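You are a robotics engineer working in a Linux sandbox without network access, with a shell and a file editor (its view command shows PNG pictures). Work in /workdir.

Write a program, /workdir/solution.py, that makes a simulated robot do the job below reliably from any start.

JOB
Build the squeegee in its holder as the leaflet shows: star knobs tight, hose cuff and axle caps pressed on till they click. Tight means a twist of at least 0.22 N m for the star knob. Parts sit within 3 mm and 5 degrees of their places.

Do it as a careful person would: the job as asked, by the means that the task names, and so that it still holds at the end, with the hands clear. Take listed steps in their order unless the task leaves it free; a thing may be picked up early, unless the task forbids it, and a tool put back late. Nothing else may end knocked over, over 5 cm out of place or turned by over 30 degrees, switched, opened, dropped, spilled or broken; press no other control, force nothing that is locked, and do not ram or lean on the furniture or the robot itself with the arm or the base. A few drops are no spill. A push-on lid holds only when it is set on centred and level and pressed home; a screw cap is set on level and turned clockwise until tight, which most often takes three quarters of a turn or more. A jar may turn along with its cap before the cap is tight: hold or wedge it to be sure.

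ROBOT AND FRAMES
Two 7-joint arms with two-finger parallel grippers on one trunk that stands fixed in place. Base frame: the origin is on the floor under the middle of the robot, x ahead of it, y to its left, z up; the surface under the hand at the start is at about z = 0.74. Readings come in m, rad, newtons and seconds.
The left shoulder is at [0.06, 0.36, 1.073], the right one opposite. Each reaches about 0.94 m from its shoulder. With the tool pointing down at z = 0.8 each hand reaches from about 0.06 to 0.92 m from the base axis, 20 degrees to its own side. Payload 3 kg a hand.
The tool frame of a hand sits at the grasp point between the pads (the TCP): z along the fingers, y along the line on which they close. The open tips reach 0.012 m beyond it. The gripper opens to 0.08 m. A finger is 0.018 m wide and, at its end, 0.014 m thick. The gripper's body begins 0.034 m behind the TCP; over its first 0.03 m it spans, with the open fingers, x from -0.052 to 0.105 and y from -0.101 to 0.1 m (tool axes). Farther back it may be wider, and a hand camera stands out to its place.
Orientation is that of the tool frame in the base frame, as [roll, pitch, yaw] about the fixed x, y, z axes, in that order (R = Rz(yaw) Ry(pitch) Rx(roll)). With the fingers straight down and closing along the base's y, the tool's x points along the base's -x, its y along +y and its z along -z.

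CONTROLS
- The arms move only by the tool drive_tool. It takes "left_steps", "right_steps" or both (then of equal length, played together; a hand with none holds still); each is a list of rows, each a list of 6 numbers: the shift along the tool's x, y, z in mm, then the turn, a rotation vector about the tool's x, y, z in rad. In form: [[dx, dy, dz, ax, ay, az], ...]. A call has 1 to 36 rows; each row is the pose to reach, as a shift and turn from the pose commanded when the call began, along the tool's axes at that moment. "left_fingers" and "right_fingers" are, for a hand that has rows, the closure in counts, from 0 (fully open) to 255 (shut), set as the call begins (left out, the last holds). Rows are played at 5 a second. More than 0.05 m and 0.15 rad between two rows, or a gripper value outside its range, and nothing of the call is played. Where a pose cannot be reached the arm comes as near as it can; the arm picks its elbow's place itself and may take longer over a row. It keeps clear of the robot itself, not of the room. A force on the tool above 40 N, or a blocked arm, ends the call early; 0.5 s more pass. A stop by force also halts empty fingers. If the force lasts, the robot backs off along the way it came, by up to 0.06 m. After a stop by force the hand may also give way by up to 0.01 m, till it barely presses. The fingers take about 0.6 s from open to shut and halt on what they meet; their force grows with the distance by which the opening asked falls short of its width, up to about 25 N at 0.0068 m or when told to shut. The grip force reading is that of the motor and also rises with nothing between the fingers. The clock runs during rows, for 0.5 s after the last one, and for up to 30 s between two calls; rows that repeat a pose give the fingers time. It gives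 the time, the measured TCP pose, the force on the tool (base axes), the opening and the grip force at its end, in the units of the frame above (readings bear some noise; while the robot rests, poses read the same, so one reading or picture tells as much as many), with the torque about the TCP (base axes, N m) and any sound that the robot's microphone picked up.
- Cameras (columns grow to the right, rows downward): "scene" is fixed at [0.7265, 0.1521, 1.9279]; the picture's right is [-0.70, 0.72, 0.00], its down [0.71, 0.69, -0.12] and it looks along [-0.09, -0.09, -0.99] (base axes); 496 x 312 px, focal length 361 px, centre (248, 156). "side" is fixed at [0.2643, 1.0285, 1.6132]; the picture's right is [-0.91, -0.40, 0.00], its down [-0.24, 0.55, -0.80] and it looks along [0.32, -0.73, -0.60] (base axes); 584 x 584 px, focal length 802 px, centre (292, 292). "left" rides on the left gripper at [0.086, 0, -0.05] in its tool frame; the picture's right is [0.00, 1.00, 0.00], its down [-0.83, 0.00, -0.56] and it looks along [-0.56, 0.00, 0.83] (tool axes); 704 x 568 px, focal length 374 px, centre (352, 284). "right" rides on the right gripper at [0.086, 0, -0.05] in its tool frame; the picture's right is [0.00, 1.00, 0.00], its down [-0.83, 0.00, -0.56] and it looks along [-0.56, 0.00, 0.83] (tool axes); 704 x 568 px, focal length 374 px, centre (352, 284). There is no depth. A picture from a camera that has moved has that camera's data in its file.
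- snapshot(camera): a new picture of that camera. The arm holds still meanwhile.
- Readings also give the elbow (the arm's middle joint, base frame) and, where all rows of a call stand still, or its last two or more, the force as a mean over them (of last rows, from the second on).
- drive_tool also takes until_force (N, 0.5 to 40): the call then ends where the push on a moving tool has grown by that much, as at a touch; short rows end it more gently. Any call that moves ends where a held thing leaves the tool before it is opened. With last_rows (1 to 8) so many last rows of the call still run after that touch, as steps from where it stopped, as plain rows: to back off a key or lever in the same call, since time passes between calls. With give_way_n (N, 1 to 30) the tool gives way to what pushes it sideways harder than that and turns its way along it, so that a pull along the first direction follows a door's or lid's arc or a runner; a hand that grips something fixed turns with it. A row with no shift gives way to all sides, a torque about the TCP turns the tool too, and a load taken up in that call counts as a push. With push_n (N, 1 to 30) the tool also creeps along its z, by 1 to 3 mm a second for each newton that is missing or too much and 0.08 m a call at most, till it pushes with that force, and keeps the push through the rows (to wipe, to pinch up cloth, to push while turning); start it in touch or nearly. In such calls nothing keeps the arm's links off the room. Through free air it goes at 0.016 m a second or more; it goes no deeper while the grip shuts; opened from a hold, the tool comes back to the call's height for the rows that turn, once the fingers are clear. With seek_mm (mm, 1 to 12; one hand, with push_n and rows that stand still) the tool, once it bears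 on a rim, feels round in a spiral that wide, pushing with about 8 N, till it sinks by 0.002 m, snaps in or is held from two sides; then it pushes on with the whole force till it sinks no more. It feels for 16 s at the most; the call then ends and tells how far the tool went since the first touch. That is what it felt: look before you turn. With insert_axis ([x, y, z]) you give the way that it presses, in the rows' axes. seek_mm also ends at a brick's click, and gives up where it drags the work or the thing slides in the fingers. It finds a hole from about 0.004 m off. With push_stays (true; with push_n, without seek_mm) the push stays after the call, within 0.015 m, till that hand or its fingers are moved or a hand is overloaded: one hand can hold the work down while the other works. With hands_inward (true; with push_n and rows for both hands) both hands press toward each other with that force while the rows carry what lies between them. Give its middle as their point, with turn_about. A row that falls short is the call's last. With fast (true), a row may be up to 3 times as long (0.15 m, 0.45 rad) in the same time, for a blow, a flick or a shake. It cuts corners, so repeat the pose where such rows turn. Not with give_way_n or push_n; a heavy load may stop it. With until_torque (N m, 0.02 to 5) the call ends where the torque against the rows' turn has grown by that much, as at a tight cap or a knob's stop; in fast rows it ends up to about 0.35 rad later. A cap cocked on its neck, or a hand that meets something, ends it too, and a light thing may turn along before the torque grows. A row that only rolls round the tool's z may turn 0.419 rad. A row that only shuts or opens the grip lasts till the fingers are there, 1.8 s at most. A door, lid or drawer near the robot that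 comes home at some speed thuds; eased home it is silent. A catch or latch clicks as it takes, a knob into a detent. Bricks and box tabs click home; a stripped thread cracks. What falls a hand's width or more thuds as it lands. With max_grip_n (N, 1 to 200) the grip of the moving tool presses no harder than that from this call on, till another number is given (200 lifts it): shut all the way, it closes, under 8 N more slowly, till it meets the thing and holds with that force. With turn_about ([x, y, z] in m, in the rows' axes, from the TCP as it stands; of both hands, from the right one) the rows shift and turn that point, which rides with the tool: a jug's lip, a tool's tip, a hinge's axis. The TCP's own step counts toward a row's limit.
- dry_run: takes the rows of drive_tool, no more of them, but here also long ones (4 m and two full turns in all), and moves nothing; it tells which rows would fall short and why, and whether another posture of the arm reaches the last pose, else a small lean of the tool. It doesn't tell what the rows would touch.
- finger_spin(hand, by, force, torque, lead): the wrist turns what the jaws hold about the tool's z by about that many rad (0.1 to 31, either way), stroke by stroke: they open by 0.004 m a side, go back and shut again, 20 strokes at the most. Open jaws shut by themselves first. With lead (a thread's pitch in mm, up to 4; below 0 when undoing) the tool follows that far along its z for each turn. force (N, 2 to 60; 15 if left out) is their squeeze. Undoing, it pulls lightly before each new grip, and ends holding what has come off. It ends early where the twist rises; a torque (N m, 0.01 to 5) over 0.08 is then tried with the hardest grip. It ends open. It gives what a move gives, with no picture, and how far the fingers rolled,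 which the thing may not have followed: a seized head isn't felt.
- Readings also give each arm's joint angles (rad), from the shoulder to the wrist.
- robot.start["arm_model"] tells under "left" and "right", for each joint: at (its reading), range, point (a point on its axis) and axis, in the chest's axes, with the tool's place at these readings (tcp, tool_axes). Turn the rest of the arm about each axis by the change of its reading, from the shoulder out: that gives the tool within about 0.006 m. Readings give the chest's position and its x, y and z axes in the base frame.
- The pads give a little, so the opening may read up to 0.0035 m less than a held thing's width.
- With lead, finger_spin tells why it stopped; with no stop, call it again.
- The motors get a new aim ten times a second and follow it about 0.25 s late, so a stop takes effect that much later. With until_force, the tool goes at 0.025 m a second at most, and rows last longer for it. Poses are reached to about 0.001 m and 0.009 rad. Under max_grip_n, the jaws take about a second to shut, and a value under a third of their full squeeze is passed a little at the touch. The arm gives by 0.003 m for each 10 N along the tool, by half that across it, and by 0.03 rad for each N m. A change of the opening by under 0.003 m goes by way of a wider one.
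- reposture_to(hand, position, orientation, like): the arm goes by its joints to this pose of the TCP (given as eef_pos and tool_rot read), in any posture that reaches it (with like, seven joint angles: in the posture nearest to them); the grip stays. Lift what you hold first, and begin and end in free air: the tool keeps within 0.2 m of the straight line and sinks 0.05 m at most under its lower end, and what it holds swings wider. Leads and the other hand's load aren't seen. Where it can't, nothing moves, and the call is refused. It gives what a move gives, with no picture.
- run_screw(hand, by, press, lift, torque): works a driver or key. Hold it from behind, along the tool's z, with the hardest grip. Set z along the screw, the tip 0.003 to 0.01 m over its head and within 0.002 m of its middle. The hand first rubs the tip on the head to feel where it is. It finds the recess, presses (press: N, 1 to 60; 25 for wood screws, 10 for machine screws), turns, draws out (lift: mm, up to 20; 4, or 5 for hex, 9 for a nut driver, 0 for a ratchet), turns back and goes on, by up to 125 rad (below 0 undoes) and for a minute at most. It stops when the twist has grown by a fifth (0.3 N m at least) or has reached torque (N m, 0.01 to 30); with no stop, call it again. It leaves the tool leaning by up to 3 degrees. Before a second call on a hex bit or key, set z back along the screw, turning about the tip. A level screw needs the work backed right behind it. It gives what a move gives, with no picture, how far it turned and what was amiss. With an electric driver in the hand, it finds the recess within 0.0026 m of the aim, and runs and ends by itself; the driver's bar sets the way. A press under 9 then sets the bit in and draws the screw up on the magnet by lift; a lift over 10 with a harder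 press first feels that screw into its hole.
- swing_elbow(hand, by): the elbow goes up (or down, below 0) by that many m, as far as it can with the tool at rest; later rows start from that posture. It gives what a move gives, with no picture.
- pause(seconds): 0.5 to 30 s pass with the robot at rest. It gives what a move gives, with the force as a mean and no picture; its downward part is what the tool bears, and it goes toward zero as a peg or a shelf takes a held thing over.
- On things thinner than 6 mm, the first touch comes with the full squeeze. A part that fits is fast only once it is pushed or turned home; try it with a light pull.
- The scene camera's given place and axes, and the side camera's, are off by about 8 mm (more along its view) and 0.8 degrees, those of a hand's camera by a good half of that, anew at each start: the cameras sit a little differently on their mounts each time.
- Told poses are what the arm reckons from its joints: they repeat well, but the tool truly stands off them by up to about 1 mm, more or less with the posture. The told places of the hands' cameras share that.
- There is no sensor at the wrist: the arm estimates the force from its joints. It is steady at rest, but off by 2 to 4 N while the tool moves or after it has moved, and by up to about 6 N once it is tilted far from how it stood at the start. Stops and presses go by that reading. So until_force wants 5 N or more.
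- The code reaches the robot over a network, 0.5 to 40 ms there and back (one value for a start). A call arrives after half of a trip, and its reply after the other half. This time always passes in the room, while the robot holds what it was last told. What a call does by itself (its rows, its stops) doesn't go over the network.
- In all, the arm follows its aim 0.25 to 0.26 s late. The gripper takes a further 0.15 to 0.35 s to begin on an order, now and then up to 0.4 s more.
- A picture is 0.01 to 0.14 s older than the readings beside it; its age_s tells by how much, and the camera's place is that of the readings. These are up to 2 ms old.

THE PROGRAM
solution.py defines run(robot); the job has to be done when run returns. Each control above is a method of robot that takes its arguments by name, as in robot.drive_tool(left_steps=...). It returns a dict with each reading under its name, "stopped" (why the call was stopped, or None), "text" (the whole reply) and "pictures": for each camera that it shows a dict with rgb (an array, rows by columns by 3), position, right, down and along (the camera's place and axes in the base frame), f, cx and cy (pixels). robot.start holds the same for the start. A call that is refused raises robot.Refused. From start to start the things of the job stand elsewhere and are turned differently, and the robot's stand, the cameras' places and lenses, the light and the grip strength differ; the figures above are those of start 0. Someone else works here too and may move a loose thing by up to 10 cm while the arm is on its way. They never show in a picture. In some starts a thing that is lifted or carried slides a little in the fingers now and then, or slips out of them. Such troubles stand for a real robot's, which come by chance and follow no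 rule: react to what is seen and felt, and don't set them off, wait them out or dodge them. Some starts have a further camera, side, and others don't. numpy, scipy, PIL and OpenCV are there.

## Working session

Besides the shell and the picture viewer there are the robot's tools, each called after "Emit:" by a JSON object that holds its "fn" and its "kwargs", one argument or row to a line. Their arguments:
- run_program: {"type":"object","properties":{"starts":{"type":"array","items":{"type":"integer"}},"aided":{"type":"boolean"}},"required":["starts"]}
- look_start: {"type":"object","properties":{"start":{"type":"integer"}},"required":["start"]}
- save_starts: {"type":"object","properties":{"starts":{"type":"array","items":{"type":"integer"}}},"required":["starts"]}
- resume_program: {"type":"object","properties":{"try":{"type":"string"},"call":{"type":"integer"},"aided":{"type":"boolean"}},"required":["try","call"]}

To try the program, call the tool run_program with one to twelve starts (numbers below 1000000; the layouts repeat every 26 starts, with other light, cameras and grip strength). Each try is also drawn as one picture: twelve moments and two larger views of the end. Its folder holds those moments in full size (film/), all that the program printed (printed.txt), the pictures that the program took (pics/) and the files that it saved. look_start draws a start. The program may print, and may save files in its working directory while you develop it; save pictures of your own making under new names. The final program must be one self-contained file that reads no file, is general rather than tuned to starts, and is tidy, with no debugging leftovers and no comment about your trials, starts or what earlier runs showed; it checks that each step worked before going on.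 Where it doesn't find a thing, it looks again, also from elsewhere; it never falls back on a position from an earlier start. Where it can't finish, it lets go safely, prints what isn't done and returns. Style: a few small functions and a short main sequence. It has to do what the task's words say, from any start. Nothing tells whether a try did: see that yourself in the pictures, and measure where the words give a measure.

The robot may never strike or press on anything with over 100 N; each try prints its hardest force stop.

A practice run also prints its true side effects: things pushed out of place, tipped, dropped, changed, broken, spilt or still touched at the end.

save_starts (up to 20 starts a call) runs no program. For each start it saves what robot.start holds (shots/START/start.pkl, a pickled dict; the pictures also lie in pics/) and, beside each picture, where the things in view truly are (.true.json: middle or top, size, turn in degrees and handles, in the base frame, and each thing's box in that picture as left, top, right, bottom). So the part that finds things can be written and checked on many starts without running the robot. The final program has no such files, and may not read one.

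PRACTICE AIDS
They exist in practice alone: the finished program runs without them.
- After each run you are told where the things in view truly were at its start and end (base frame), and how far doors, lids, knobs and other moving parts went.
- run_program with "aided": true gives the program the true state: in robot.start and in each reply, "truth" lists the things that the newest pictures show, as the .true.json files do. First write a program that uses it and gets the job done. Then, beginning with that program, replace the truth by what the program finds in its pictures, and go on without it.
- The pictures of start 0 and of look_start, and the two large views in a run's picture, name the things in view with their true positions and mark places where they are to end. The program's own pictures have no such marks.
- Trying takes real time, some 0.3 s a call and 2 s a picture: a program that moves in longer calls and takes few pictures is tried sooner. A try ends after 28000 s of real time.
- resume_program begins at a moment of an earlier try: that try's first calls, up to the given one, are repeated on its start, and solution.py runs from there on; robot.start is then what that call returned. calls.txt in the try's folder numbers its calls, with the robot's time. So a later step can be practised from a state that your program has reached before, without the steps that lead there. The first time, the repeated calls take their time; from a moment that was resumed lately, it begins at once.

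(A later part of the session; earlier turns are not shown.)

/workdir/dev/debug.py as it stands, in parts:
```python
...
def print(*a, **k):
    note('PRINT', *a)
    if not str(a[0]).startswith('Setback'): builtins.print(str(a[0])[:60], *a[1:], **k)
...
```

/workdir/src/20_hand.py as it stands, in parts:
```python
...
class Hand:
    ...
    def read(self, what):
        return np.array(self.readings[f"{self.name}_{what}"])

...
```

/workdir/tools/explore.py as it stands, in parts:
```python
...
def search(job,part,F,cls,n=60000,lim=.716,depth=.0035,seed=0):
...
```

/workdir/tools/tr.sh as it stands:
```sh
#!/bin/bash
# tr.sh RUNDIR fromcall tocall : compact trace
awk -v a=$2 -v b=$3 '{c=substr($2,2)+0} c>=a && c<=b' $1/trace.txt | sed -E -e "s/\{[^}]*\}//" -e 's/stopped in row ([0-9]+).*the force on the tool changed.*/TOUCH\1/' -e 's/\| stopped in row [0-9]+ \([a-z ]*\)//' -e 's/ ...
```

```bash
cd /workdir && grep -h "heard" runs/028_start*/trace.txt | sed -E 's/.*heard/heard/' | cut -c1-40 | sort | uniq -c; cat > tools/knobs.py <<'E'
import re,sys,numpy as np
rows=[]
for d in sys.argv[1:]:
    L=open(d+'/trace.txt').read().split('\n'); knobs=[]; cur=None
    for l in L:
        if 'STEP' in l and 'star knob' in l: cur=dict(free=[],late=[],lob=[],g=[]); knobs.append(cur)
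        elif 'STEP' in l: cur=None
        if cur is None: continue
        m=re.search(r'(screw_down|stage)\S* (\d+) w>0.0000 .*?F (\[[^\]]*\]) T (\[[^\]]*\]) w (\S+) (\S+)',l)
        if m and m.group(1)=='screw_down':
            T=eval(m.group(4))[2]; cur['last']=(T,float(m.group(6))); cur['free'].append(T)
        m=re.search(r'LOBES (\S+) score (\S+)',l)
        if m and 'last' in cur: cur['lob'].append((float(m.group(1)),float(m.group(2)),*cur.pop('last')))
    out=[]
    for k in knobs:
        if not k['lob']: continue
        n=len(k['lob']); free=k['free'][5:-n]; a=np.array(k['lob']); st=(a[:-1,0]-a[1:,0]+6)%72-6
        stall=a[1:][st<8]
        print(d[-8:],'grip %.0f'%np.median(a[:,3]),'n',len(k['free']),'score %.2f'%a[:,1].min(),'steps',np.round(st).astype(int).tolist(),'free %.2f'%np.mean(free),'stall %.2f'%(stall[:,2].mean()-np.mean(free)))
        rows.append((np.median(a[:,3]),stall[:,2].mean()-np.mean(free)))
rows=np.array(rows)
for lo,hi in((0,21),(21,25),(25,28),(28,35),(35,50)):
    s=rows[(rows[:,0]>=lo)&(rows[:,0]<hi)]
    if len(s): print(lo,hi,len(s),s.mean(0).round(3),(s[:,1].std()/len(s)**.5).round(3))
E
python3 tools/knobs.py runs/028_start*
```

```text
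      2 heard: snap | stopped in row 10 (left ha
      2 heard: snap | stopped in row 10 (right h
      3 heard: snap | stopped in row 2 (left han
      6 heard: snap | stopped in row 2 (right ha
      1 heard: snap | stopped in row 5 (left han
      1 heard: snap | stopped in row 5 (right ha
      1 heard: snap | stopped in row 6 (left han
      3 heard: snap | stopped in row 7 (left han
      3 heard: snap | stopped in row 7 (right ha
      4 heard: snap | stopped in row 8 (left han
      2 heard: snap | stopped in row 8 (right ha
      1 heard: snap | stopped in row 9 (left han
      1 heard: snap | stopped in row 9 (right ha
start100 grip 31 n 37 score 0.52 steps [54, 51, 4, 2, 2, 2, 1] free -0.05 stall 0.31
start100 grip 31 n 37 score 0.52 steps [55, 50, 5, 2, 1, 2, 1] free -0.08 stall 0.36
start100 grip 31 n 37 score 0.54 steps [53, 48, 4, 1, 2, 2, 1] free -0.11 stall 0.36
start100 grip 31 n 38 score 0.57 steps [54, 54, 34, 2, 2, 1, 2, 2] free 0.13 stall 0.46
start102 grip 33 n 38 score 0.57 steps [54, 51, 17, 3, 2, 2, 1, 1] free -0.04 stall 0.65
start102 grip 33 n 38 score 0.62 steps [54, 49, 15, 3, 2, 2, 2, 1] free -0.03 stall 0.60
start102 grip 33 n 38 score 0.57 steps [55, 53, 19, 4, 2, 2, 2, 1] free -0.03 stall 0.66
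start102 grip 33 n 70 score 0.34 steps [37, 35, 37, 31, 18, 8, 3, 2, 0, 2] free 0.16 stall 0.55
_start51 grip 25 n 55 score 0.55 steps [54, 27, 3, 2, 1, 2, 1, 1, 1, 1, 1, 2, 2, 6, 2, 2, 2, 16, 2, 2, 2, 2, 1, 2, 2] free -0.02 stall 0.38
_start51 grip 25 n 55 score 0.56 steps [54, 32, 1, 2, 1, 1, 1, 2, 1, 3, 1, 2, 1, 2, 1, 1, 1, 14, 2, 2, 1, 1, 1, 1, 1] free -0.03 stall 0.38
_start51 grip 32 n 110 score 0.00 steps [-9223372036854775808, -9223372036854775808, -9223372036854775808, -9223372036854775808, -9223372036854775808, -9223372036854775808, -9223372036854775808, -9223372036854775808, -9223372036854775808, -9223372036854775808, -9223372036854775808, -9223372036854775808, -9223372036854775808, -9223372036854775808, -9223372036854775808, -9223372036854775808, -9223372036854775808, -9223372036854775808, -9223372036854775808, -9223372036854775808, -9223372036854775808, -9223372036854775808, -9223372036854775808, -9223372036854775808, -9223372036854775808, -9223372036854775808, -9223372036854775808, -9223372036854775808, -9223372036854775808, -9223372036854775808, -9223372036854775808, -9223372036854775808, -9223372036854775808, -9223372036854775808, -9223372036854775808, -9223372036854775808, -9223372036854775808, -9223372036854775808, -9223372036854775808, -9223372036854775808, -9223372036854775808, -9223372036854775808, 54, 54, 28, 3, 2, 1, 1, 1] free 0.03 stall 0.34
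_start80 grip 28 n 38 score 0.51 steps [52, 51, 16, 2, 2, 2, 2, 2] free -0.06 stall 0.55
_start80 grip 28 n 38 score 0.45 steps [52, 43, 16, 2, 2, 1, 1, 1] free -0.02 stall 0.47
_start80 grip 28 n 38 score 0.51 steps [53, 52, 13, 2, 1, 2, 2, 1] free 0.20 stall 0.36
_start80 grip 28 n 38 score 0.54 steps [55, 53, 24, 2, 2, 2, 1, 2] free 0.18 stall 0.65
_start81 grip 24 n 55 score 0.45 steps [53, 24, 3, 2, 1, 2, 0, 3, 1, 4, 2, 2, 1, 8, 5, 2, 2, 15, 4, 1, 2, 1, 2, 2, 1] free 0.05 stall 0.45
_start81 grip 23 n 56 score 0.48 steps [53, 41, 13, 3, 2, 1, 1, 1, 1, 1, 1, 1, 1, 1, 2, 1, 2, 3, 11, 2, 2, 1, 1, 2, 2, 4] free 0.07 stall 0.38
_start81 grip 24 n 55 score 0.45 steps [53, 32, 5, 1, 1, 2, 1, 1, 1, 2, 2, 2, 0, 6, 1, 1, 1, 13, 4, 1, 2, 2, 1, 1, 1] free 0.04 stall 0.37
_start81 grip 29 n 38 score 0.38 steps [56, 53, 42, 7, 1, 1, 1, 1] free -0.02 stall 0.27
_start82 grip 22 n 37 score 0.48 steps [54, 38, 3, 3, 2, 1, 1] free 0.15 stall 0.64
_start82 grip 22 n 37 score 0.39 steps [53, 35, 5, 1, 1, 1, 1] free 0.31 stall 0.25
_start82 grip 22 n 38 score 0.34 steps [53, 47, 15, 4, 2, 1, 1, 1] free -0.16 stall 0.23
_start82 grip 22 n 37 score 0.34 steps [53, 53, 6, 4, 1, 5, 2] free -0.15 stall 0.37
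_start85 grip 32 n 38 score 0.59 steps [54, 52, 12, 2, 2, 3, 2, 1] free 0.01 stall 0.61
_start85 grip 32 n 38 score 0.54 steps [54, 46, 13, 1, 2, 2, 2, 2] free -0.03 stall 0.58
_start85 grip 32 n 38 score 0.59 steps [53, 51, 15, 2, 2, 2, 2, 2] free -0.09 stall 0.60
_start85 grip 32 n 40 score 0.55 steps [54, 54, 54, 40, 9, 1, 2, 2, 2, 1] free -0.08 stall 0.43
_start90 grip 30 n 38 score 0.28 steps [56, 48, 20, 4, 1, 1, 2, 2] free -0.01 stall 0.53
_start90 grip 29 n 37 score 0.42 steps [53, 39, 5, 1, 1, 1, 1] free 0.05 stall 0.28
_start90 grip 30 n 69 score 0.58 steps [35, 34, 31, 17, 4, 3, 2, 1, 1] free -0.02 stall 0.45
_start90 grip 30 n 69 score 0.54 steps [36, 35, 36, 22, 6, 3, 2, 1, 1] free -0.04 stall 0.44
_start91 grip 32 n 38 score 0.45 steps [52, 40, 17, 5, 2, 2, 2, 1] free -0.15 stall 0.29
_start91 grip 32 n 38 score 0.32 steps [54, 46, 18, 4, 2, 1, 1, 1] free -0.17 stall 0.34
_start91 grip 32 n 38 score 0.23 steps [48, 62, 22, 4, 2, 2, 2, 2] free -0.03 stall 0.55
_start91 grip 32 n 38 score 0.49 steps [54, 54, 34, 2, 1, 2, 1, 2] free -0.03 stall 0.55
_start94 grip 33 n 38 score 0.51 steps [54, 44, 16, 2, 2, 2, 2, 1] free -0.03 stall 0.54
_start94 grip 33 n 38 score 0.50 steps [54, 46, 20, 4, 2, 1, 2, 2] free 0.09 stall 0.41
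_start94 grip 33 n 38 score 0.62 steps [54, 41, 19, 2, 2, 2, 1, 1] free 0.11 stall 0.32
_start94 grip 33 n 38 score 0.58 steps [53, 53, 25, 2, 2, 2, 1, 1] free 0.08 stall 0.59
_start95 grip 29 n 37 score 0.54 steps [53, 39, 8, 2, 2, 2, 2] free 0.05 stall 0.56
_start95 grip 29 n 38 score 0.34 steps [54, 43, 9, 5, 0, 2, 1, 1] free 0.08 stall 0.52
_start95 grip 29 n 38 score 0.28 steps [53, 49, 15, 5, 1, 2, 1, 2] free 0.13 stall 0.28
_start95 grip 29 n 40 score 0.19 steps [50, 58, 37, 2, 0, 2, -9223372036854775808, -9223372036854775808, 2, 0] free 0.09 stall 0.63
_start97 grip 28 n 42 score 0.52 steps [44, 42, 46, 46, 54, 51, 17, 2, 2, 1, 2, 1] free 0.08 stall 0.39
_start97 grip 28 n 38 score 0.29 steps [53, 54, 15, 1, 2, 1, 4, 0] free 0.16 stall 0.39
_start97 grip 28 n 38 score 0.32 steps [53, 48, 16, 2, 2, 1, 1, 1] free 0.14 stall 0.40
_start97 grip 28 n 38 score 0.55 steps [53, 53, 20, 2, 1, 2, 1, 1] free 0.09 stall 0.52
21 25 8 [22.981  0.383] 0.042
25 28 6 [27.375  0.441] 0.041
28 35 33 [30.98   0.469] 0.021/workdir/tools/knobs.py:19: RuntimeWarning: invalid value encountered in cast
  print(d[-8:],'grip %.0f'%np.median(a[:,3]),'n',len(k['free']),'score %.2f'%a[:,1].min(),'steps',np.round(st).astype(int).tolist(),'free %.2f'%np.mean(free),'stall %.2f'%(stall[:,2].mean()-np.mean(free)))
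```

```bash
cd /workdir && python3 - <<'E'
import re,numpy as np
for s in (81,51):
    g=None;free=[];vals={}
    for l in open(f'runs/028_start{s}/trace.txt'):
        if 'STEP' in l: free=[]
        m=re.search(r'(screw_down|stage)\S* (\d+) w>0.0000 .*?max_grip_n\': (\S+)\}.*?T (\[[^\]]*\]) w (\S+) (\S+)',l)
        if m: last=(float(m.group(3)),eval(m.group(4))[2]); free.append(last[1])
        m=re.search(r'LOBES (\S+)',l)
        if m:
            a=float(m.group(1))
            if g is not None and (g-a+6)%72-6<8: vals.setdefault(last[0],[]).append(last[1]-np.mean(free[5:30]))
            g=a
    print(s,{k:(len(v),round(float(np.mean(v)),2)) for k,v in vals.items()})
E
grep -n "STEP" runs/028_start51/trace.txt | cut -c1-80; grep -h "force on the tool\|N)" runs/028_start81/trace.txt | grep -v "changed" | cut -c1-400 | head
```

```text
81 {20.5: (22, 0.23), 26.0: (12, 0.33), 33.0: (17, 0.37), 40.0: (9, 0.55), 200.0: (12, 0.58)}
51 {20.5: (14, 0.23), 26.0: (8, 0.39), 33.0: (13, 0.32), 40.0: (6, 0.67), 200.0: (8, 0.45)}
1:[0 c0 v-1 0] STEP 0 survey
23:[82 c35 v14 149] STEP 0 clear_body
90:[210 c93 v22 313] STEP 0 seat_body
115:[263 c116 v27 374] STEP 0 plain rubber strip
139:[312 c140 v33 440] STEP 1 notched rubber strip
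155:[342 c155 v37 474] STEP 2 clamp cover
177:[393 c178 v42 526] STEP 3 thick washer
201:[433 c198 v45 564] STEP 4 thick washer
224:[460 c217 v48 606] STEP 5 thick washer
251:[512 c240 v51 664] STEP 6 thick washer
271:[537 c256 v54 692] STEP 7 star knob
466:[925 c430 v83 1869] STEP 8 star knob
660:[1306 c603 v112 2879] STEP 9 star knob
1009:[2202 c952 v181 4392] STEP 10 star knob
[193 c82 v23 310] l take>grip 1 w>0.0000 {'max_grip_n': 200} p [0.8706, 0.307, 0.7574] miss [4.8, -1.9, 0.6, 0.4, -6.7, -2.2] F [0.8, 0.7, 0.0] T [0.04, 0.01, 0.15] w 0.0224 4.9 stops so far: 1, the hardest at 55 N | stopped in row 1 (left hand): the force on the tool passed its limit at 55 N (the readings are from after the stop); the commanded pose is now the measured one
```

```bash
cd /workdir && W=230 tools/tr.sh runs/028_start51 600 650 | head -70
```

```text
c600 v111 LOBES 50.0 score 0.63 [(0.831 50.0 0)]
c601 v111 l let_go>grip 1 w>0.0546  p [0.8105 0.0594 0.8412] miss [1.2 -0.1 2.6 -3.9 2.4 -0.2] F [-1.7 1.1 0.5] w 0.0547 0.0 
c602 v111 l let_go>go 4   p [0.8105 0.0596 0.8914] miss [1.2 0.1 2.8 -3.9 2.4 -0.2] F [-0.4 -0.8 0.4] w 0.0547 0.0 
c603 v112 ONBODY is_seated star knob 0.7 [0.4 0.1 0.6 3.5 1.7 -394.2]
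c603 v112 STEP 9 star knob
c603 v112 MARK before 9 star knob 603
c603 v112 PLAN star knob  [ 0.7626 -0.334 ] 0.11 right lean 0.10 put 0.0 0 1.26
c604 v112 l travel>go 15   p [0.6811 0.5108 0.9999] miss [0.9 0.7 -0.1 -1.9 0.1 -2.9] F [-1.5 1.6 2.4] w 0.0547 0.1 
c605 v112 r travel>go 13 w>0.0500  p [0.7622 -0.3347 0.8062] miss [-0.1 -0.6 -0.1 -2.5 -0.7 1.9] F [1.5 -0.2 -0.4] w 0.0497 0.0 
c606 v112 r trim>go 3 w>0.0500  p [0.7622 -0.3346 0.8062] miss [-0.1 -0.5 -0.1 -2.5 -0.7 1.9] F [1.4 -0.1 -0.4] w 0.0497 0.0 
c607 v112 r approach>trim 2   p [0.7622 -0.3346 0.8062] miss [-0.2 -1.0 -0.2 -5.0 -1.4 3.7] F [1.4 -0.1 -0.3] w 0.0497 0.1 
c608 v113 PLAN star knob  [ 0.7617 -0.3336] 0.11 right lean 0.10 put 0.0 0 1.26
c609 v113 r trim>go 3 w>0.0500  p [0.7613 -0.3333 0.7829] miss [-0.1 0.3 -0.0 -2.5 -0.7 2.0] F [1.9 0.3 -0.6] w 0.0497 0.1 
c609 v113 GRASP star knob cost 0.01 play 16 slide 0
c610 v113 r grasp>feel 7   p [0.7614 -0.3339 0.7609] miss [-0.0 -0.3 -0.5 -2.5 -0.7 2.0] F [0.6 -0.1 -0.1] w 0.0497 0.1 
c611 v113 r take>grip 1 w>0.0000  p [0.7614 -0.3339 0.7609] miss [-0.0 -0.3 -0.5 -2.5 -0.7 2.0] F [0.8 0.2 0.1] w 0.0336 44.3 
c612 v113 r carry>go 23   p [0.7918 -0.068 0.8719] miss [-0.1 -0.4 -0.2 0.2 1.1 4.1] F [0.5 0.0 -0.4] w 0.0336 44.4 
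c613 v114 HELD star knob 0.65 [-0.1 0.4 -0.6 -2.0 0.7 11.9]
c613 v114 ONBODY bring thick washer 0.82 [-0.7 -1.3 0.5 0.0 -0.0 -0.0]
c614 v114 r trim>go 3   p [0.8079 -0.0626 0.8497] miss [0.2 -1.0 -0.4 0.2 1.1 2.1] F [1.1 0.2 -0.7] w 0.0336 44.2 
c615 v114 r bring>trim 2   p [0.8072 -0.0615 0.8499] miss [-0.5 0.1 -0.2 0.2 1.1 4.1] F [0.9 0.1 -0.7] w 0.0336 43.7 
c616 v114 r fit_knob>feel 6   p [0.807 -0.0604 0.8483] miss [-0.7 1.2 6.7 0.2 1.1 4.1] F [0.8 0.1 -0.1] w 0.0336 44.3 TOUCH6
c617 v114 r fit_knob>feel 5   p [0.8077 -0.0615 0.8483] miss [-0.0 0.1 6.7 1.1 1.5 4.2] F [0.7 0.2 0.2] w 0.0336 43.9 TOUCH3
c617 v114 STAIR start
c618 v114 r screw_down>screw_down 13 w>0.0000  p [0.8087 -0.0625 0.8486] miss [0.7 -0.5 1.5 2.1 -0.9 -7.2] F [-0.5 -0.3 4.6] w 0.0338 23.6 
c619 v114 r screw_down>screw_down 5 w>0.0450  p [0.8083 -0.0618 0.847] miss [0.6 -0.3 -0.1 -1.1 -2.6 -0.2] F [-0.3 0.1 -0.7] w 0.0449 0.1 
c620 v114 r screw_down>screw_down 13 w>0.0000  p [0.8084 -0.0625 0.8463] miss [0.4 -0.5 -0.5 2.1 -0.9 -7.2] F [1.4 -0.3 -0.1] w 0.0 7.9 
c621 v114 r screw_down>screw_down 5 w>0.0450  p [0.8076 -0.0609 0.8462] miss [-0.1 0.6 -0.6 2.3 -5.5 2.0] F [1.4 -0.4 -0.5] w 0.0449 0.1 
c622 v114 r screw_down>screw_down 13 w>0.0000  p [0.809 -0.0627 0.8459] miss [1.0 -0.7 -0.7 1.7 -5.1 -6.9] F [2.1 1.0 -2.2] w 0.0 31.5 
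c623 v114 r screw_down>screw_down 5 w>0.0450  p [0.8083 -0.0624 0.8461] miss [0.6 -0.9 -0.5 1.9 -4.6 2.0] F [1.4 0.3 -0.4] w 0.0446 0.1 
c624 v114 r screw_down>screw_down 13 w>0.0000  p [0.8087 -0.0616 0.8457] miss [0.7 0.4 -0.6 4.5 -5.3 -6.7] F [1.3 0.3 -0.8] w 0.0 33.3 
c625 v114 r screw_down>screw_down 5 w>0.0450  p [0.8082 -0.0608 0.8463] miss [0.5 0.7 0.0 1.5 -3.7 1.0] F [0.9 -0.3 -0.8] w 0.0446 0.0 
c626 v114 r screw_down>screw_down 13 w>0.0000  p [0.8088 -0.0618 0.8463] miss [0.8 0.2 0.2 1.7 -5.1 -6.9] F [1.6 -0.1 -0.7] w 0.0 34.0 
c627 v114 r screw_down>screw_down 5 w>0.0450  p [0.8083 -0.0619 0.8463] miss [0.6 -0.4 0.2 1.9 -4.6 1.0] F [0.8 -0.6 -0.7] w 0.0444 0.1 
c628 v114 r screw_down>screw_down 13 w>0.0000  p [0.8088 -0.0622 0.8455] miss [0.8 -0.2 -0.3 4.5 -5.3 -4.7] F [3.2 -0.3 -1.2] w 0.0 33.8 
c629 v114 r screw_down>screw_down 5 w>0.0450  p [0.8086 -0.0614 0.8453] miss [0.9 0.1 -0.5 -5.1 -6.4 4.3] F [1.4 -0.1 -1.2] w 0.0446 0.1 
c630 v114 r screw_down>screw_down 13 w>0.0000  p [0.8084 -0.0624 0.8454] miss [0.4 -0.4 -0.1 0.4 -3.6 -7.1] F [2.1 -0.9 -1.8] w 0.0 34.3 
c631 v114 r screw_down>screw_down 5 w>0.0450  p [0.8085 -0.0609 0.8453] miss [0.8 0.6 -0.2 3.4 -2.9 3.2] F [1.3 1.0 -0.4] w 0.0446 0.1 
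c632 v114 r screw_down>screw_down 13 w>0.0000  p [0.8087 -0.0617 0.8448] miss [0.7 0.3 -0.5 3.2 -3.8 -2.9] F [0.5 1.0 -0.4] w 0.0 33.8 
c633 v114 r screw_down>screw_down 5 w>0.0450  p [0.8085 -0.0608 0.8448] miss [0.8 0.7 -0.5 -1.0 -5.8 -0.3] F [1.9 0.5 0.2] w 0.0444 0.0 
c634 v114 r screw_down>screw_down 13 w>0.0000  p [0.8087 -0.0616 0.8452] miss [0.7 0.4 0.1 1.4 -7.9 -9.7] F [1.6 0.2 -1.5] w 0.0 34.0 
c635 v114 r screw_down>screw_down 5 w>0.0450  p [0.8083 -0.0612 0.8452] miss [0.6 0.3 0.1 1.5 -3.7 3.0] F [2.3 -0.1 -0.7] w 0.0449 0.0 
c636 v114 r screw_down>screw_down 13 w>0.0000  p [0.8087 -0.062 0.8441] miss [0.7 -0.0 -0.7 2.6 -3.0 -9.0] F [1.6 0.2 -1.9] w 0.0 34.3 
c637 v114 r screw_down>screw_down 5 w>0.0450  p [0.8083 -0.0613 0.8439] miss [0.6 0.2 -0.9 1.5 -3.7 1.0] F [1.1 0.5 0.1] w 0.0453 0.1 
c638 v114 r screw_down>screw_down 13 w>0.0000  p [0.8093 -0.0622 0.8433] miss [1.3 -0.2 -1.2 4.6 -3.9 -4.8] F [1.1 -0.2 0.5] w 0.0 34.0 
c639 v114 r screw_down>screw_down 5 w>0.0450  p [0.8079 -0.0609 0.8438] miss [0.2 0.6 -0.8 1.4 -5.9 -2.1] F [1.8 0.7 -0.7] w 0.0446 0.0 
c640 v114 r screw_down>screw_down 13 w>0.0000  p [0.8081 -0.0618 0.8431] miss [0.1 0.2 -1.2 -0.6 2.3 -7.6] F [0.1 0.8 -2.2] w 0.0 34.7 
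c641 v114 r screw_down>screw_down 5 w>0.0450  p [0.8085 -0.0622 0.844] miss [0.8 -0.7 -0.3 1.5 -3.7 1.0] F [1.9 0.7 -0.3] w 0.0453 0.1 
c642 v114 r screw_down>screw_down 13 w>0.0000  p [0.8091 -0.0615 0.8428] miss [1.1 0.5 -1.3 2.4 -4.4 -9.9] F [2.1 -0.5 -0.5] w 0.0 34.3 
c643 v114 r screw_down>screw_down 5 w>0.0450  p [0.8085 -0.0613 0.8439] miss [0.8 0.2 -0.2 1.5 -3.7 7.0] F [2.4 -0.5 -0.2] w 0.0446 0.0 
c644 v114 r screw_down>screw_down 13 w>0.0000  p [0.8091 -0.0621 0.8434] miss [1.1 -0.1 -0.4 -3.5 -8.2 -4.0] F [1.2 -0.7 0.7] w 0.0 33.4 
c645 v114 r screw_down>screw_down 5 w>0.0450  p [0.8087 -0.0619 0.8438] miss [1.0 -0.4 -0.0 4.5 -5.7 -1.8] F [1.1 -0.4 -0.4] w 0.0451 0.0 
c646 v114 r screw_down>screw_down 13 w>0.0000  p [0.8087 -0.0616 0.8427] miss [0.7 0.4 -0.9 0.5 -2.2 -7.2] F [1.0 -0.5 -0.1] w 0.0005 0.3 
c647 v114 r screw_down>screw_down 5 w>0.0450  p [0.8089 -0.0612 0.8432] miss [1.2 0.3 -0.4 1.5 -3.7 7.0] F [1.5 0.1 -1.2] w 0.0449 0.1 
c648 v114 r screw_down>screw_down 13 w>0.0000  p [0.8091 -0.062 0.843] miss [1.1 -0.0 -0.3 3.9 -4.6 -7.8] F [1.4 0.6 0.7] w 0.0 33.2 
c649 v114 r screw_down>screw_down 5 w>0.0450  p [0.8089 -0.0613 0.843] miss [1.2 0.2 -0.3 1.5 -3.7 2.0] F [2.5 0.8 -0.5] w 0.0446 0.0 
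c650 v114 r screw_down>screw_down 13 w>0.0000  p [0.8091 -0.0617 0.8431] miss [1.1 0.3 0.0 1.7 -5.1 -11.9] F [2.2 -0.8 -0.2] w 0.0 12.2 
```

```bash
cd /workdir && cat > tools/knobstart.py <<'E'
import re,sys
for d in sys.argv[1:]:
    L=open(d+'/trace.txt').read().split('\n')
    for i,l in enumerate(L):
        if 'HELD star knob' in l:
            held=re.search(r'knob (\S+) (\[.*\])',l); h=eval(held.group(2))
            w=re.search(r'washer (\S+) (\[.*\])',L[i+1])
            if not w: print(d[-8:],'REJECT',held.group(1),h); continue
            o=[];j=i+2
            while j<len(L) and len(o)<5 and 'STEP' not in L[j]:
                m=re.search(r'(fit_knob>feel|screw_down \d+ w>0.0000|seek).* p (\[[^\]]*\]) miss (\[[^\]]*\]) F (\[[^\]]*\]).* w (\S+)',L[j])
                if m: o.append(('f%.1f'%eval(m.group(3))[2]) if 'feel' in m.group(1) else 's%.1f/%.0fN/%.0f'%(eval(m.group(3))[2],eval(m.group(4))[2],float(m.group(5))*1000))
                j+=1
            print(d[-8:],held.group(1),h[:3],[round(x) for x in h[3:]],'W',w.group(1),eval(w.group(2))[:2],*o)
E
python3 tools/knobstart.py runs/028_start*
```

```text
start100 0.62 [-0.1, 0.1, -0.6] [0, -3, -7] W 0.65 [0.1, -1.1] f4.9 f4.9 s0.8/2N/34 s0.7/3N/34 s-0.3/-0N/34
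start100 0.67 [-0.6, 0.0, -0.4] [-1, -3, 1] W 0.6 [-0.7, -0.7] f6.1 f6.1 s1.0/2N/34 s0.4/3N/34 s-0.7/-1N/34
start100 0.55 [-0.9, -0.3, -0.6] [-1, -6, 7] W 0.72 [-1.1, -0.7] f4.9 f5.0 s0.8/2N/34 s-0.3/-0N/34 s-1.4/-1N/34
start100 0.6 [-0.1, 0.1, -0.4] [0, -6, -4] W 0.69 [-1.1, -0.2] f5.3 f5.3 s1.2/3N/34 s-0.0/0N/34 s-0.5/0N/34
start102 0.71 [0.1, 0.4, -0.6] [1, -3, -8] W 0.91 [1.0, -1.6] f4.4 f4.4 s1.0/2N/34 s-0.3/1N/34 s-0.0/2N/34
start102 0.68 [0.1, 0.3, -0.6] [-3, -7, 2] W 0.99 [0.6, -1.1] f4.9 f4.9 s1.1/6N/34 s0.1/3N/34 s0.2/3N/34
start102 0.66 [-0.1, 0.3, 0.0] [1, 8, -2] W 0.88 [0.3, -1.0] f4.4 f4.4 s1.0/3N/34 s0.0/2N/34 s-0.0/3N/34
start102 0.49 [-0.9, 0.3, 0.2] [2, -4, -12] W 0.9 [-0.3, -0.4] f4.5 s5.4/7N/34 s-0.3/0N/34 s-0.3/0N/34 s0.1/1N/34
_start51 0.64 [-0.3, 0.2, -0.4] [2, -6, -10] W 0.76 [0.5, 0.4] f6.0 f5.4 s0.9/2N/34 s-0.1/2N/34 s-0.0/2N/34
_start51 0.59 [-0.6, 0.4, -0.3] [1, -1, -17] W 0.74 [0.6, -0.3] f5.7 f5.1 s0.9/3N/34 s-0.6/0N/34 s-0.1/1N/34
_start51 0.65 [-0.1, 0.4, -0.6] [-2, 1, 12] W 0.82 [-0.7, -1.3] f6.7 f6.7 s1.5/5N/34 s-0.5/-0N/0 s-0.7/-2N/0
_start51 0.7 [-0.0, 0.2, 0.1] [1, -2, -4] W 0.9 [-0.1, -1.3] f6.2 f6.2 s1.1/1N/34 s-0.2/-1N/34 s-0.2/-0N/34
_start80 0.51 [-1.0, -0.4, -1.1] [-1, -8, -1] W 0.79 [1.0, -1.3] f4.8 f4.8 s0.7/3N/34 s0.2/0N/34 s-0.4/1N/34
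_start80 0.68 [-0.1, -0.2, -0.3] [0, -8, -6] W 0.75 [1.2, -1.6] f5.4 f5.4 s0.8/4N/34 s-0.1/-1N/34 s-0.2/1N/34
_start80 0.6 [0.2, -0.3, -0.3] [0, -3, -3] W 0.91 [-0.4, -0.2] f4.4 f4.4 s0.8/5N/34 s-0.1/2N/34 s1.0/2N/34
_start80 0.63 [-0.4, -0.4, -0.3] [-1, -8, 3] W 0.91 [-0.1, -0.4] f4.7 f4.7 s1.0/3N/34 s0.5/2N/34 s0.0/0N/34
_start81 0.53 [0.2, -0.3, -0.7] [-2, -3, 4] W 0.71 [1.0, -1.1] f4.3 f4.3 s1.0/3N/34 s0.2/-1N/34 s-0.5/-1N/34
_start81 0.65 [-0.1, -0.3, -0.6] [-1, -8, 2] W 0.87 [0.7, -1.2] f5.2 f5.2 s0.7/2N/34 s-0.0/-1N/34 s-0.2/-0N/34
_start81 0.71 [0.8, -0.2, -0.9] [1, -4, -12] W 0.81 [0.9, -1.0] f4.4 f4.4 s0.8/2N/34 s-0.0/-1N/34 s-0.5/-1N/34
_start81 0.51 [0.7, -0.4, -0.1] [0, -6, 0] W 0.63 [-0.3, -1.2] f5.6 f5.6 s1.1/1N/34 s0.1/-1N/34 s0.1/-2N/34
_start82 0.68 [0.5, -0.2, -0.3] [0, -2, 7] W 0.84 [1.1, -0.3] f4.5 f4.5 s0.7/2N/34 s-0.6/-0N/34 s-0.5/1N/34
_start82 0.47 [0.7, -0.1, -0.2] [2, 0, -12] W 0.88 [0.5, 0.1] f4.8 f4.8 s1.0/0N/34 s-0.2/-1N/34 s-0.0/-1N/34
_start82 REJECT 0.33 [2.8, 0.3, -0.6, -2.2, 5.1, 52.6]
_start82 0.49 [1.1, 0.0, -0.6] [2, -4, -15] W 0.79 [1.2, -0.5] f4.8 f4.9 s1.0/-1N/34 s-0.8/-0N/34 s-0.7/-0N/34
_start82 0.57 [0.3, -0.4, -0.7] [-1, -11, 7] W 0.85 [-0.0, -0.4] f4.4 f4.5 s1.1/-1N/34 s-0.2/-0N/34 s-0.2/-0N/34
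_start85 0.72 [-0.1, 0.2, -0.1] [-2, -11, 5] W 0.96 [0.7, -0.9] f5.3 f5.3 s0.9/1N/34 s-0.2/-1N/34 s-0.5/-2N/34
_start85 0.69 [-0.1, 0.2, -0.3] [2, -9, -4] W 0.87 [0.9, -0.0] f5.2 f5.3 s0.8/1N/34 s-0.2/-2N/34 s0.2/2N/34
_start85 0.63 [-0.4, 0.5, -0.0] [-1, -3, 2] W 0.91 [-1.6, -0.7] f6.3 f5.5 s1.0/0N/34 s0.3/0N/34 s1.0/2N/34
_start85 0.68 [0.6, 0.2, -1.0] [1, -1, -5] W 0.94 [-0.6, -0.0] f6.9 f6.9 s1.1/1N/34 s-0.5/0N/34 s-0.2/0N/34
_start90 0.62 [0.1, -0.5, 0.0] [1, -3, 1] W 0.69 [-0.5, -0.6] f4.8 f4.8 s0.7/2N/34 s-0.0/-1N/34 s0.1/-1N/34
_start90 0.7 [-0.5, -0.4, -0.2] [0, -4, 1] W 0.8 [0.2, -0.7] f6.0 f6.0 s1.0/-0N/34 s-0.2/-1N/34 s-0.3/-2N/34
_start90 0.63 [-0.0, -0.3, -0.5] [-2, -4, 7] W 0.82 [-0.2, -0.7] f4.6 f4.7 s1.1/3N/34 s0.1/1N/34 s0.9/2N/34
_start90 0.61 [-0.2, -0.4, -0.3] [-1, -10, 10] W 0.9 [-0.8, 0.6] f5.5 f5.5 s0.9/6N/34 s0.5/2N/34 s-0.1/2N/34
_start91 0.64 [0.4, -0.8, -0.2] [-1, -4, 2] W 0.85 [0.0, -0.0] f6.7 f6.6 s0.6/-1N/34 s0.1/2N/34 s-0.7/0N/34
_start91 0.54 [0.9, -0.5, -0.1] [2, -3, -12] W 0.92 [-0.2, 0.0] f5.0 f5.0 s1.3/2N/34 s0.7/3N/34 s0.5/3N/34
_start91 0.6 [0.8, 0.1, -0.5] [0, -5, -2] W 0.92 [1.0, -0.1] f4.7 f4.7 s1.0/4N/34 s-0.5/2N/34 s0.3/2N/34
_start91 0.73 [1.4, 0.1, -0.3] [0, -8, -7] W 0.94 [0.3, -0.3] f4.7 f4.7 s0.9/6N/34 s-0.2/1N/34 s0.0/2N/34
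_start94 0.64 [0.3, 0.4, -0.3] [2, -8, -10] W 0.9 [0.6, 0.2] f4.7 f4.7 s0.8/2N/34 s-0.0/-0N/34 s-0.4/1N/34
_start94 0.56 [0.5, 0.3, -0.2] [0, -5, -1] W 0.79 [1.1, -1.6] f4.2 f4.3 s0.9/2N/34 s0.0/-0N/34 s-0.1/-2N/34
_start94 0.73 [0.3, 0.0, -0.4] [0, -10, 8] W 0.88 [0.5, -1.3] f4.6 f4.6 s1.0/3N/34 s-0.7/1N/34 s-0.1/-0N/34
_start94 0.68 [1.2, -0.3, 0.3] [1, -7, -3] W 0.94 [-0.5, -0.5] f5.4 f5.3 s0.9/1N/34 s0.3/1N/34 s-0.1/1N/34
_start95 0.66 [0.1, -0.7, -0.2] [1, -9, -1] W 0.85 [0.2, -0.6] f5.5 f5.5 s1.2/2N/34 s0.3/-2N/34 s0.5/1N/34
_start95 0.59 [0.1, -0.6, -0.1] [0, -3, -2] W 0.74 [0.7, 0.1] f5.9 f5.9 s1.2/3N/34 s0.0/-1N/34 s0.3/-1N/34
_start95 0.52 [0.1, -0.6, -0.2] [1, -5, -10] W 0.88 [0.5, -0.5] f5.4 f5.3 s1.6/2N/34 s0.8/-1N/34 s0.7/0N/34
_start95 REJECT 0.39 [-0.7, -0.4, 0.3, 0.5, 0.1, 2.0]
_start95 REJECT 0.43 [-0.9, -0.1, 0.4, -1.8, 5.9, 7.1]
_start95 0.48 [-0.7, -0.5, 0.3] [1, 1, -4] W 0.79 [-0.7, 0.0] f5.6 f5.7 s1.1/4N/34 s0.6/2N/34 s0.1/1N/34
_start97 0.68 [-0.5, 0.2, 0.6] [0, -5, -5] W 0.85 [0.9, -0.9] f7.0 f7.0 s1.0/2N/34 s0.2/-1N/34 s-0.6/-0N/34
_start97 0.71 [0.2, 0.2, 0.1] [1, -13, -6] W 0.93 [-0.2, -1.0] f4.9 f4.9 s1.2/3N/34 s-0.1/-0N/34 s-0.9/-2N/34
_start97 0.54 [0.4, 0.5, 0.2] [1, -2, -3] W 1.0 [-0.3, -1.1] f5.0 f5.0 s5.9/10N/34 s-0.0/2N/34 s-0.1/-0N/34
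_start97 0.64 [0.1, 0.4, -0.3] [-1, -4, 2] W 0.85 [-0.4, -1.2] f4.6 f4.6 s1.0/3N/34 s-0.4/0N/34 s0.0/0N/34
```

View /workdir/runs/028_start51/film.png

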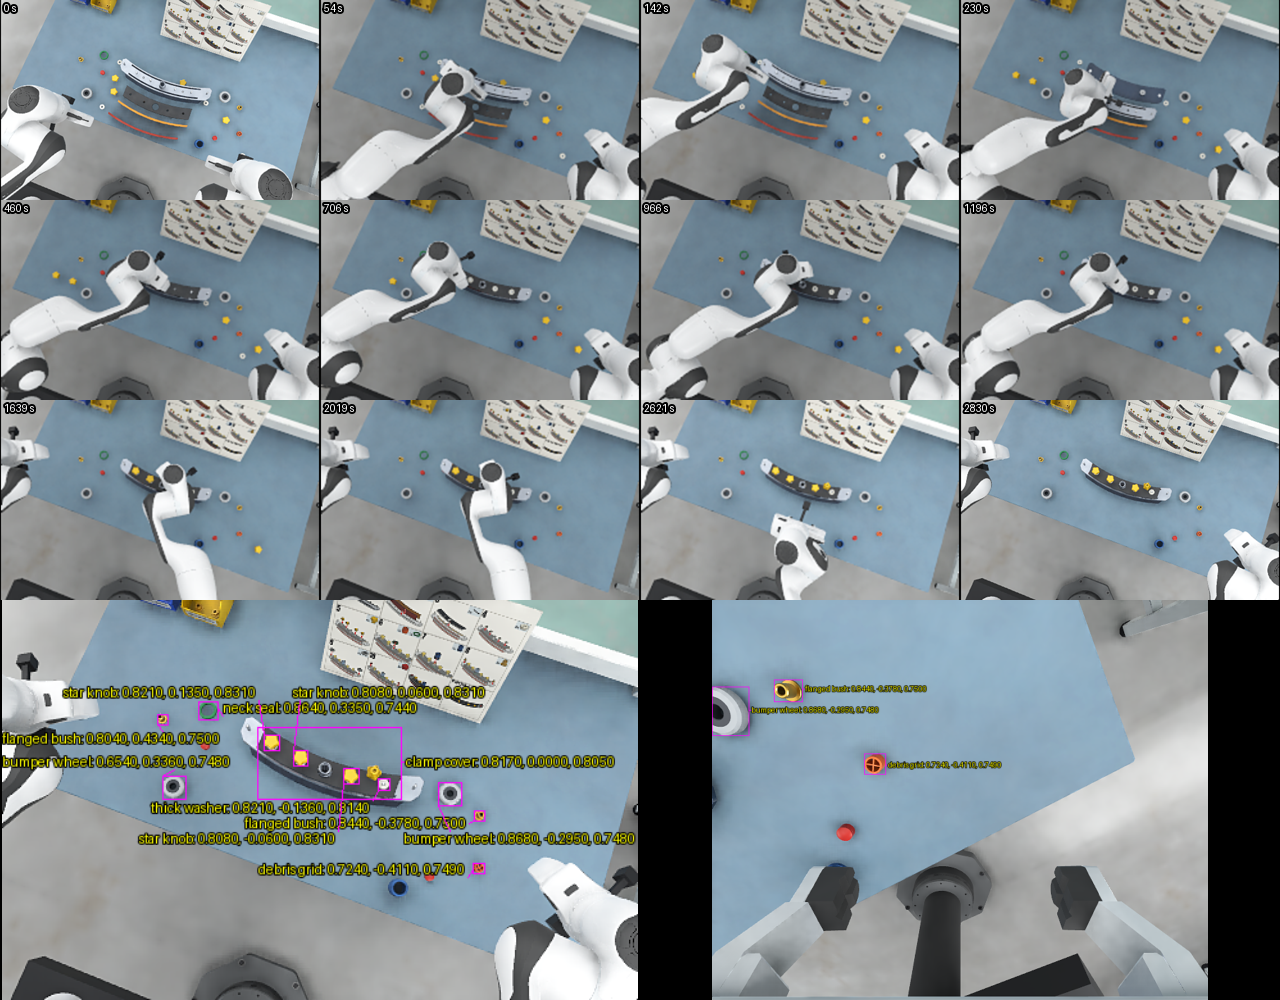

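```bash
cd /workdir && for d in runs/01[2-9]_* runs/02[0-6]_*; do f=$d/trace.txt; [ -f $f ] || f=$d/printed.txt; awk -v d=$d '/STEP/{k=($0 ~ /knob/)} k && /seek/ {print d, $0}' $f; done 2>/dev/null | cut -c1-520 | head -8; echo; grep -h "seek" runs/028_*/trace.txt | cut -c1-480 | head -8; grep -c "seek" runs/028_*/trace.txt
```

```text
[242 c108 v31 401] l lower>seek 2  {'push_n': 10, 'seek_mm': 4} p [0.8203, 0.2354, 0.8252] miss [-0.4, 0.6, -14.8, 2.8, -1.8, -1.7] F [-1.1, 0.5, 1.5] T [0.02, -0.2, -0.04] w 0.0224 31.5 the left tool went since the first touch: [-0.0006, 0.0005, -0.0148] | stopped in row 2 (left hand): it sank and bears again, or is held from two sides; the commanded pose is now the measured one
[314 c145 v37 491] l lower>seek 2  {'push_n': 10, 'seek_mm': 4} p [0.8083, 0.0402, 0.8247] miss [-0.6, 0.5, -14.9, -1.6, -7.2, 2.2] F [-0.9, 0.0, -0.2] T [0.03, -0.04, -0.04] w 0.0228 31.0 the left tool went since the first touch: [-0.0007, 0.0006, -0.0148] | stopped in row 2 (left hand): it sank and bears again, or is held from two sides; the commanded pose is now the measured one
[1371 c585 v88 3269] r lower>seek 2  {'push_n': 10, 'seek_mm': 4} p [0.8035, 0.0992, 0.8553] miss [0.0, -0.1, -6.7, -5.4, -3.2, -0.5] F [-1.2, 0.9, 0.8] T [-0.16, -0.2, 0.19] w 0.0208 30.2 the right tool went since the first touch: [-0.0001, 0.0, -0.0065] | stopped in row 2 (right hand): it sank and bears again, or is held from two sides; the commanded pose is now the measured one
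[1433 c622 v94 3361] l lower>seek 2  {'push_n': 10, 'seek_mm': 4} p [0.8039, 0.1011, 0.8605] miss [0.1, 0.4, -17.2, -5.2, -1.7, 1.5] F [-2.2, -0.1, -0.4] T [0.16, -0.32, -0.04] w 0.0386 31.5 the left tool went since the first touch: [0.0002, 0.0002, -0.0008] | heard: snap | stopped in row 2 (left hand): it sank and bears again, or is held from two sides; the commanded pose is now the measured one
[1508 c660 v99 3479] r lower>seek 2  {'push_n': 10, 'seek_mm': 4} p [0.8401, -0.1044, 0.8101] miss [-0.7, 1.8, -30.8, -3.2, 6.5, -1.2] F [-0.4, 1.6, 1.8] T [-0.39, -0.05, 0.23] w 0.0152 30.9 the right tool went since the first touch: [-0.0009, 0.0023, -0.031] | stopped in row 2 (right hand): it sank and bears again, or is held from two sides; the commanded pose is now the measured one
[1680 c766 v116 3741] r lower>seek 2  {'push_n': 10, 'seek_mm': 4} p [0.8408, -0.1049, 0.8291] miss [0.6, -0.3, -7.4, 1.4, 2.4, 0.4] F [-3.0, -3.0, 3.2] T [0.18, -0.07, 0.2] w 0.0208 31.0 the right tool went since the first touch: [0.0008, -0.0001, -0.0013] | heard: snap | stopped in row 2 (right hand): it sank and bears again, or is held from two sides; the commanded pose is now the measured one
[223 c91 v28 357] l lower>seek 2  {'push_n': 10, 'seek_mm': 4} p [0.8556, 0.1494, 0.8194] miss [1.8, -0.5, -16.0, 4.0, 7.7, 3.0] F [-5.7, -3.3, 5.5] T [-0.02, 0.47, 0.03] w 0.0558 37.1 left hand out of reach, approached as far as the arm can: row 2 (row 2: the arm is stretched; short by 0.0 m and 0.0 rad) | the left tool went since the first touch: [0.0014, -0.0004, -0.0005]
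[1514 c670 v95 3553] l lower>seek 2  {'push_n': 10, 'seek_mm': 4} p [0.8541, 0.1497, 0.8535] miss [-1.8, 0.4, -7.9, -0.9, -11.1, 0.4] F [-0.3, -0.4, 0.2] T [-0.1, -0.18, -0.11] w 0.0205 36.7 the left tool went since the first touch: [-0.0016, 0.0006, -0.0078] | stopped in row 2 (left hand): it sank and bears again, or is held from two sides; the commanded pose is now the measured one
runs/028_start100/trace.txt:6
runs/028_start102/trace.txt:4
runs/028_start51/trace.txt:2
runs/028_start80/trace.txt:4
runs/028_start81/trace.txt:3
runs/028_start82/trace.txt:4
runs/028_start85/trace.txt:6
runs/028_start90/trace.txt:4
runs/028_start91/trace.txt:3
runs/028_start94/trace.txt:9
runs/028_start95/trace.txt:2
runs/028_start97/trace.txt:1
```

```bash
cd /workdir && cat tools/pics.py | head -40; ls runs/028_start51/pics | sed -n '1,3p;110,118p'
```

```text
"""tools/pics.py RUN cols zoom size start:view ... -> crops round the last fitted part"""
import sys; sys.path.insert(0,'/workdir/tools')
from off import *
run,cols,zoom,sz=int(sys.argv[1]),int(sys.argv[2]),float(sys.argv[3]),int(sys.argv[4]); ims=[]; logs={}
for a in sys.argv[5:]:
    s,i,*which=a.split(':'); i=int(i)
    if s not in logs: logs[s]=load(f'/workdir/runs/{run:03d}_start{s}')
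    e=logs[s][i]; v=view_of(e); fits=[(n,p) for n,_,p,_ in e['fits'] if n!='body']
    if which: fits=[f for f in fits if which[0] in f[0]]
    if e['tag']=='look_at_bench' and not which: fits=[]
    fits=fits[-1:] if which else list({n:(n,p) for n,p in fits}.values())
    c=v.project(apply(fits[0][1],[0,0,KINDS[fits[0][0]].height/2])) if fits and zoom>.75 else (352,284 if zoom<=.75 else 400)
    im=draw(v,fits,zoom,(*c,sz)); cv2.putText(im,f"{s}:{i} {e['tag']}",(4,16),0,0.5,(255,0,255),2); ims.append(im)
tile(ims,cols)
000_left.json
000_left.png
000_right.json
1085_left.png
1088_right.json
1088_right.png
1091_left.json
1091_left.png
1094_right.json
1094_right.png
1098_left.json
1098_left.png
```

```bash
cd /workdir && grep -l "seek" runs/01[2-9]_*/*.txt | head -20; for f in runs/013*/printed.txt runs/014*/printed.txt runs/015*/printed.txt; do grep -h "seek" $f | cut -c1-420 | tail -3; done 2>/dev/null | head -12; python3 tools/pics.py 28 4 2.4 130 51:114 51:154 97:$(grep -m1 "HELD star" runs/028_start97/trace.txt | sed -E 's/.* v([0-9]+) .*/\1/') 91:$(grep -m1 "HELD star" runs/028_start91/trace.txt | sed -E 's/.* v([0-9]+) .*/\1/'); grep "HELD star" runs/028_start51/trace.txt | cut -c1-60
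```

```text
runs/012_start13/trace.txt
runs/013_start13/trace.txt
runs/014_start13/trace.txt
runs/015_start13/trace.txt
runs/019_start3/trace.txt
[559 c267 v56 714] HELD star knob 0.64 [-0.3, 0.2, -0.4, 2.0
[943 c440 v85 1888] HELD star knob 0.59 [-0.6, 0.4, -0.3, 0.
[1326 c613 v114 2896] HELD star knob 0.65 [-0.1, 0.4, -0.6, 
[1963 c860 v171 3727] HELD star knob 0.7 [-0.0, 0.2, 0.1, 1.
```

```bash
cd /workdir && grep -h -B2 -A3 "seek" runs/013_start13/trace.txt runs/014_start13/trace.txt runs/015_start13/trace.txt | sed -E 's/ T \[[^]]*\]//' | cut -c1-400 | tail -24
```

```text
[280 c156 v1] l set_on>feel 7  {'until_force': 6} p [0.8693, 0.1337, 0.8482] miss [-0.5, -0.6, 7.4, 2.4, 1.7, -6.2] F [-2.0, 0.6, 2.8] w 0.0336 36.0 stopped in row 4 (left hand): the force on the tool changed by as much as was asked; the commanded pose now lies on the row's line, as far along as the tool got
[280 c156 v1] down True [-0.1, -0.7, 7.4]
[285 c157 v1] l set_on>seek 2  {'push_n': 10, 'seek_mm': 4} p [0.8701, 0.1333, 0.8484] miss [0.8, -0.4, 0.2, 2.4, 3.0, 7.6] F [-4.2, 0.4, 1.7] w 0.0336 36.0 the left tool went since the first touch: [0.0009, -0.0002, 0.0001] | stopped in row 2 (left hand): it sank and bears again, or is held from two sides; the commanded pose is now the measured one
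[285 c157 v1] MARK knob on 157
[288 c159 v2] l run>run 11  {'until_torque': 0.3} p [0.8696, 0.1354, 0.848] miss [-0.4, 0.6, 0.8, -7.4, 4.1, -1.9] F [-3.0, 2.3, 4.3] w 0.0336 36.7 
[288 c159 v2] stroke 0 None [0.1, -0.6, 7.2, 2.3, 3.8, -314.7]
--
[281 c157 v1 31] l set_on>feel 7  {'until_force': 6} p [0.8697, 0.1335, 0.8486] miss [-0.2, -1.3, 7.5, 7.4, -2.1, -5.4] F [-2.6, -1.8, -0.4] w 0.0336 36.1 stopped in row 5 (left hand): the force on the tool changed by as much as was asked; the commanded pose now lies on the row's line, as far along as the tool got
[281 c157 v1 31] down True [0.2, -1.2, 7.5]
[287 c158 v1 52] l set_on>seek 2  {'push_n': 10, 'seek_mm': 4} p [0.8703, 0.1333, 0.8487] miss [0.6, -0.2, 0.1, 3.8, 8.9, 0.5] F [-3.8, -1.1, 1.8] w 0.0336 36.1 the left tool went since the first touch: [0.0009, -0.0002, 0.0] | stopped in row 2 (left hand): it sank and bears again, or is held from two sides; the commanded pose is now the measured one
[290 c159 v1 62] l run>run 11   p [0.8702, 0.1354, 0.8483] miss [-0.0, 1.1, 0.6, -15.0, 4.7, 2.3] F [-5.6, 3.2, 2.5] w 0.0336 36.0 
[292 c160 v1 66] l run>grip 1 w>0.0450 {'max_grip_n': 200} p [0.8701, 0.1355, 0.8482] miss [-0.1, 1.2, 0.5, -15.0, 4.7, 2.3] F [0.4, 1.9, 1.3] w 0.0445 0.1 
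[293 c161 v1 67] l run>go 3   p [0.8704, 0.1343, 0.8724] miss [0.2, -0.0, -0.3, -7.1, 2.7, 1.5] F [0.3, 2.9, 1.8] w 0.0445 0.1 
--
[281 c157 v1 25] l set_on>feel 7  {'until_force': 6} p [0.8691, 0.1336, 0.8483] miss [-0.4, -1.2, 7.5, -0.1, 4.8, -0.3] F [-2.9, 0.2, 2.2] w 0.0336 36.0 stopped in row 4 (left hand): the force on the tool changed by as much as was asked; the commanded pose now lies on the row's line, as far along as the tool got
[281 c157 v1 25] down True [-0.3, -0.7, 7.5]
[298 c158 v1 99] l set_on>seek 2  {'push_n': 10, 'seek_mm': 4} p [0.8689, 0.1329, 0.8483] miss [-0.2, -0.7, 0.0, -1.2, -4.6, 21.4] F [-5.1, 1.1, 9.2] w 0.0336 35.5 the left tool went since the first touch: [0.0001, -0.0005, -0.0001]
[298 c158 v1 99] MARK knob on 158
[301 c159 v1 111] l run>run 12 w>0.0000 {'until_torque': 0.3} p [0.8692, 0.1354, 0.8479] miss [0.3, 0.9, 0.8, -10.9, -0.9, 5.0] F [-6.4, -1.0, 13.2] w 0.0336 36.1 
[301 c159 v1 111] stroke 0 None 1.252
```

View /tmp/a.png

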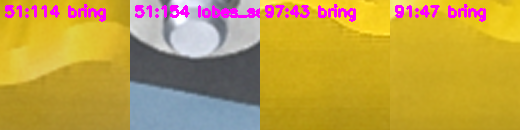

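```bash
cd /workdir && python3 tools/pics.py 28 4 1.1 330 51:114 51:171 97:43 91:47 51:154 100:$(grep -m1 "HELD star" runs/028_start100/trace.txt | sed -E 's/.* v([0-9]+) .*/\1/') 95:83 95:86
```

```text
(no output)
```

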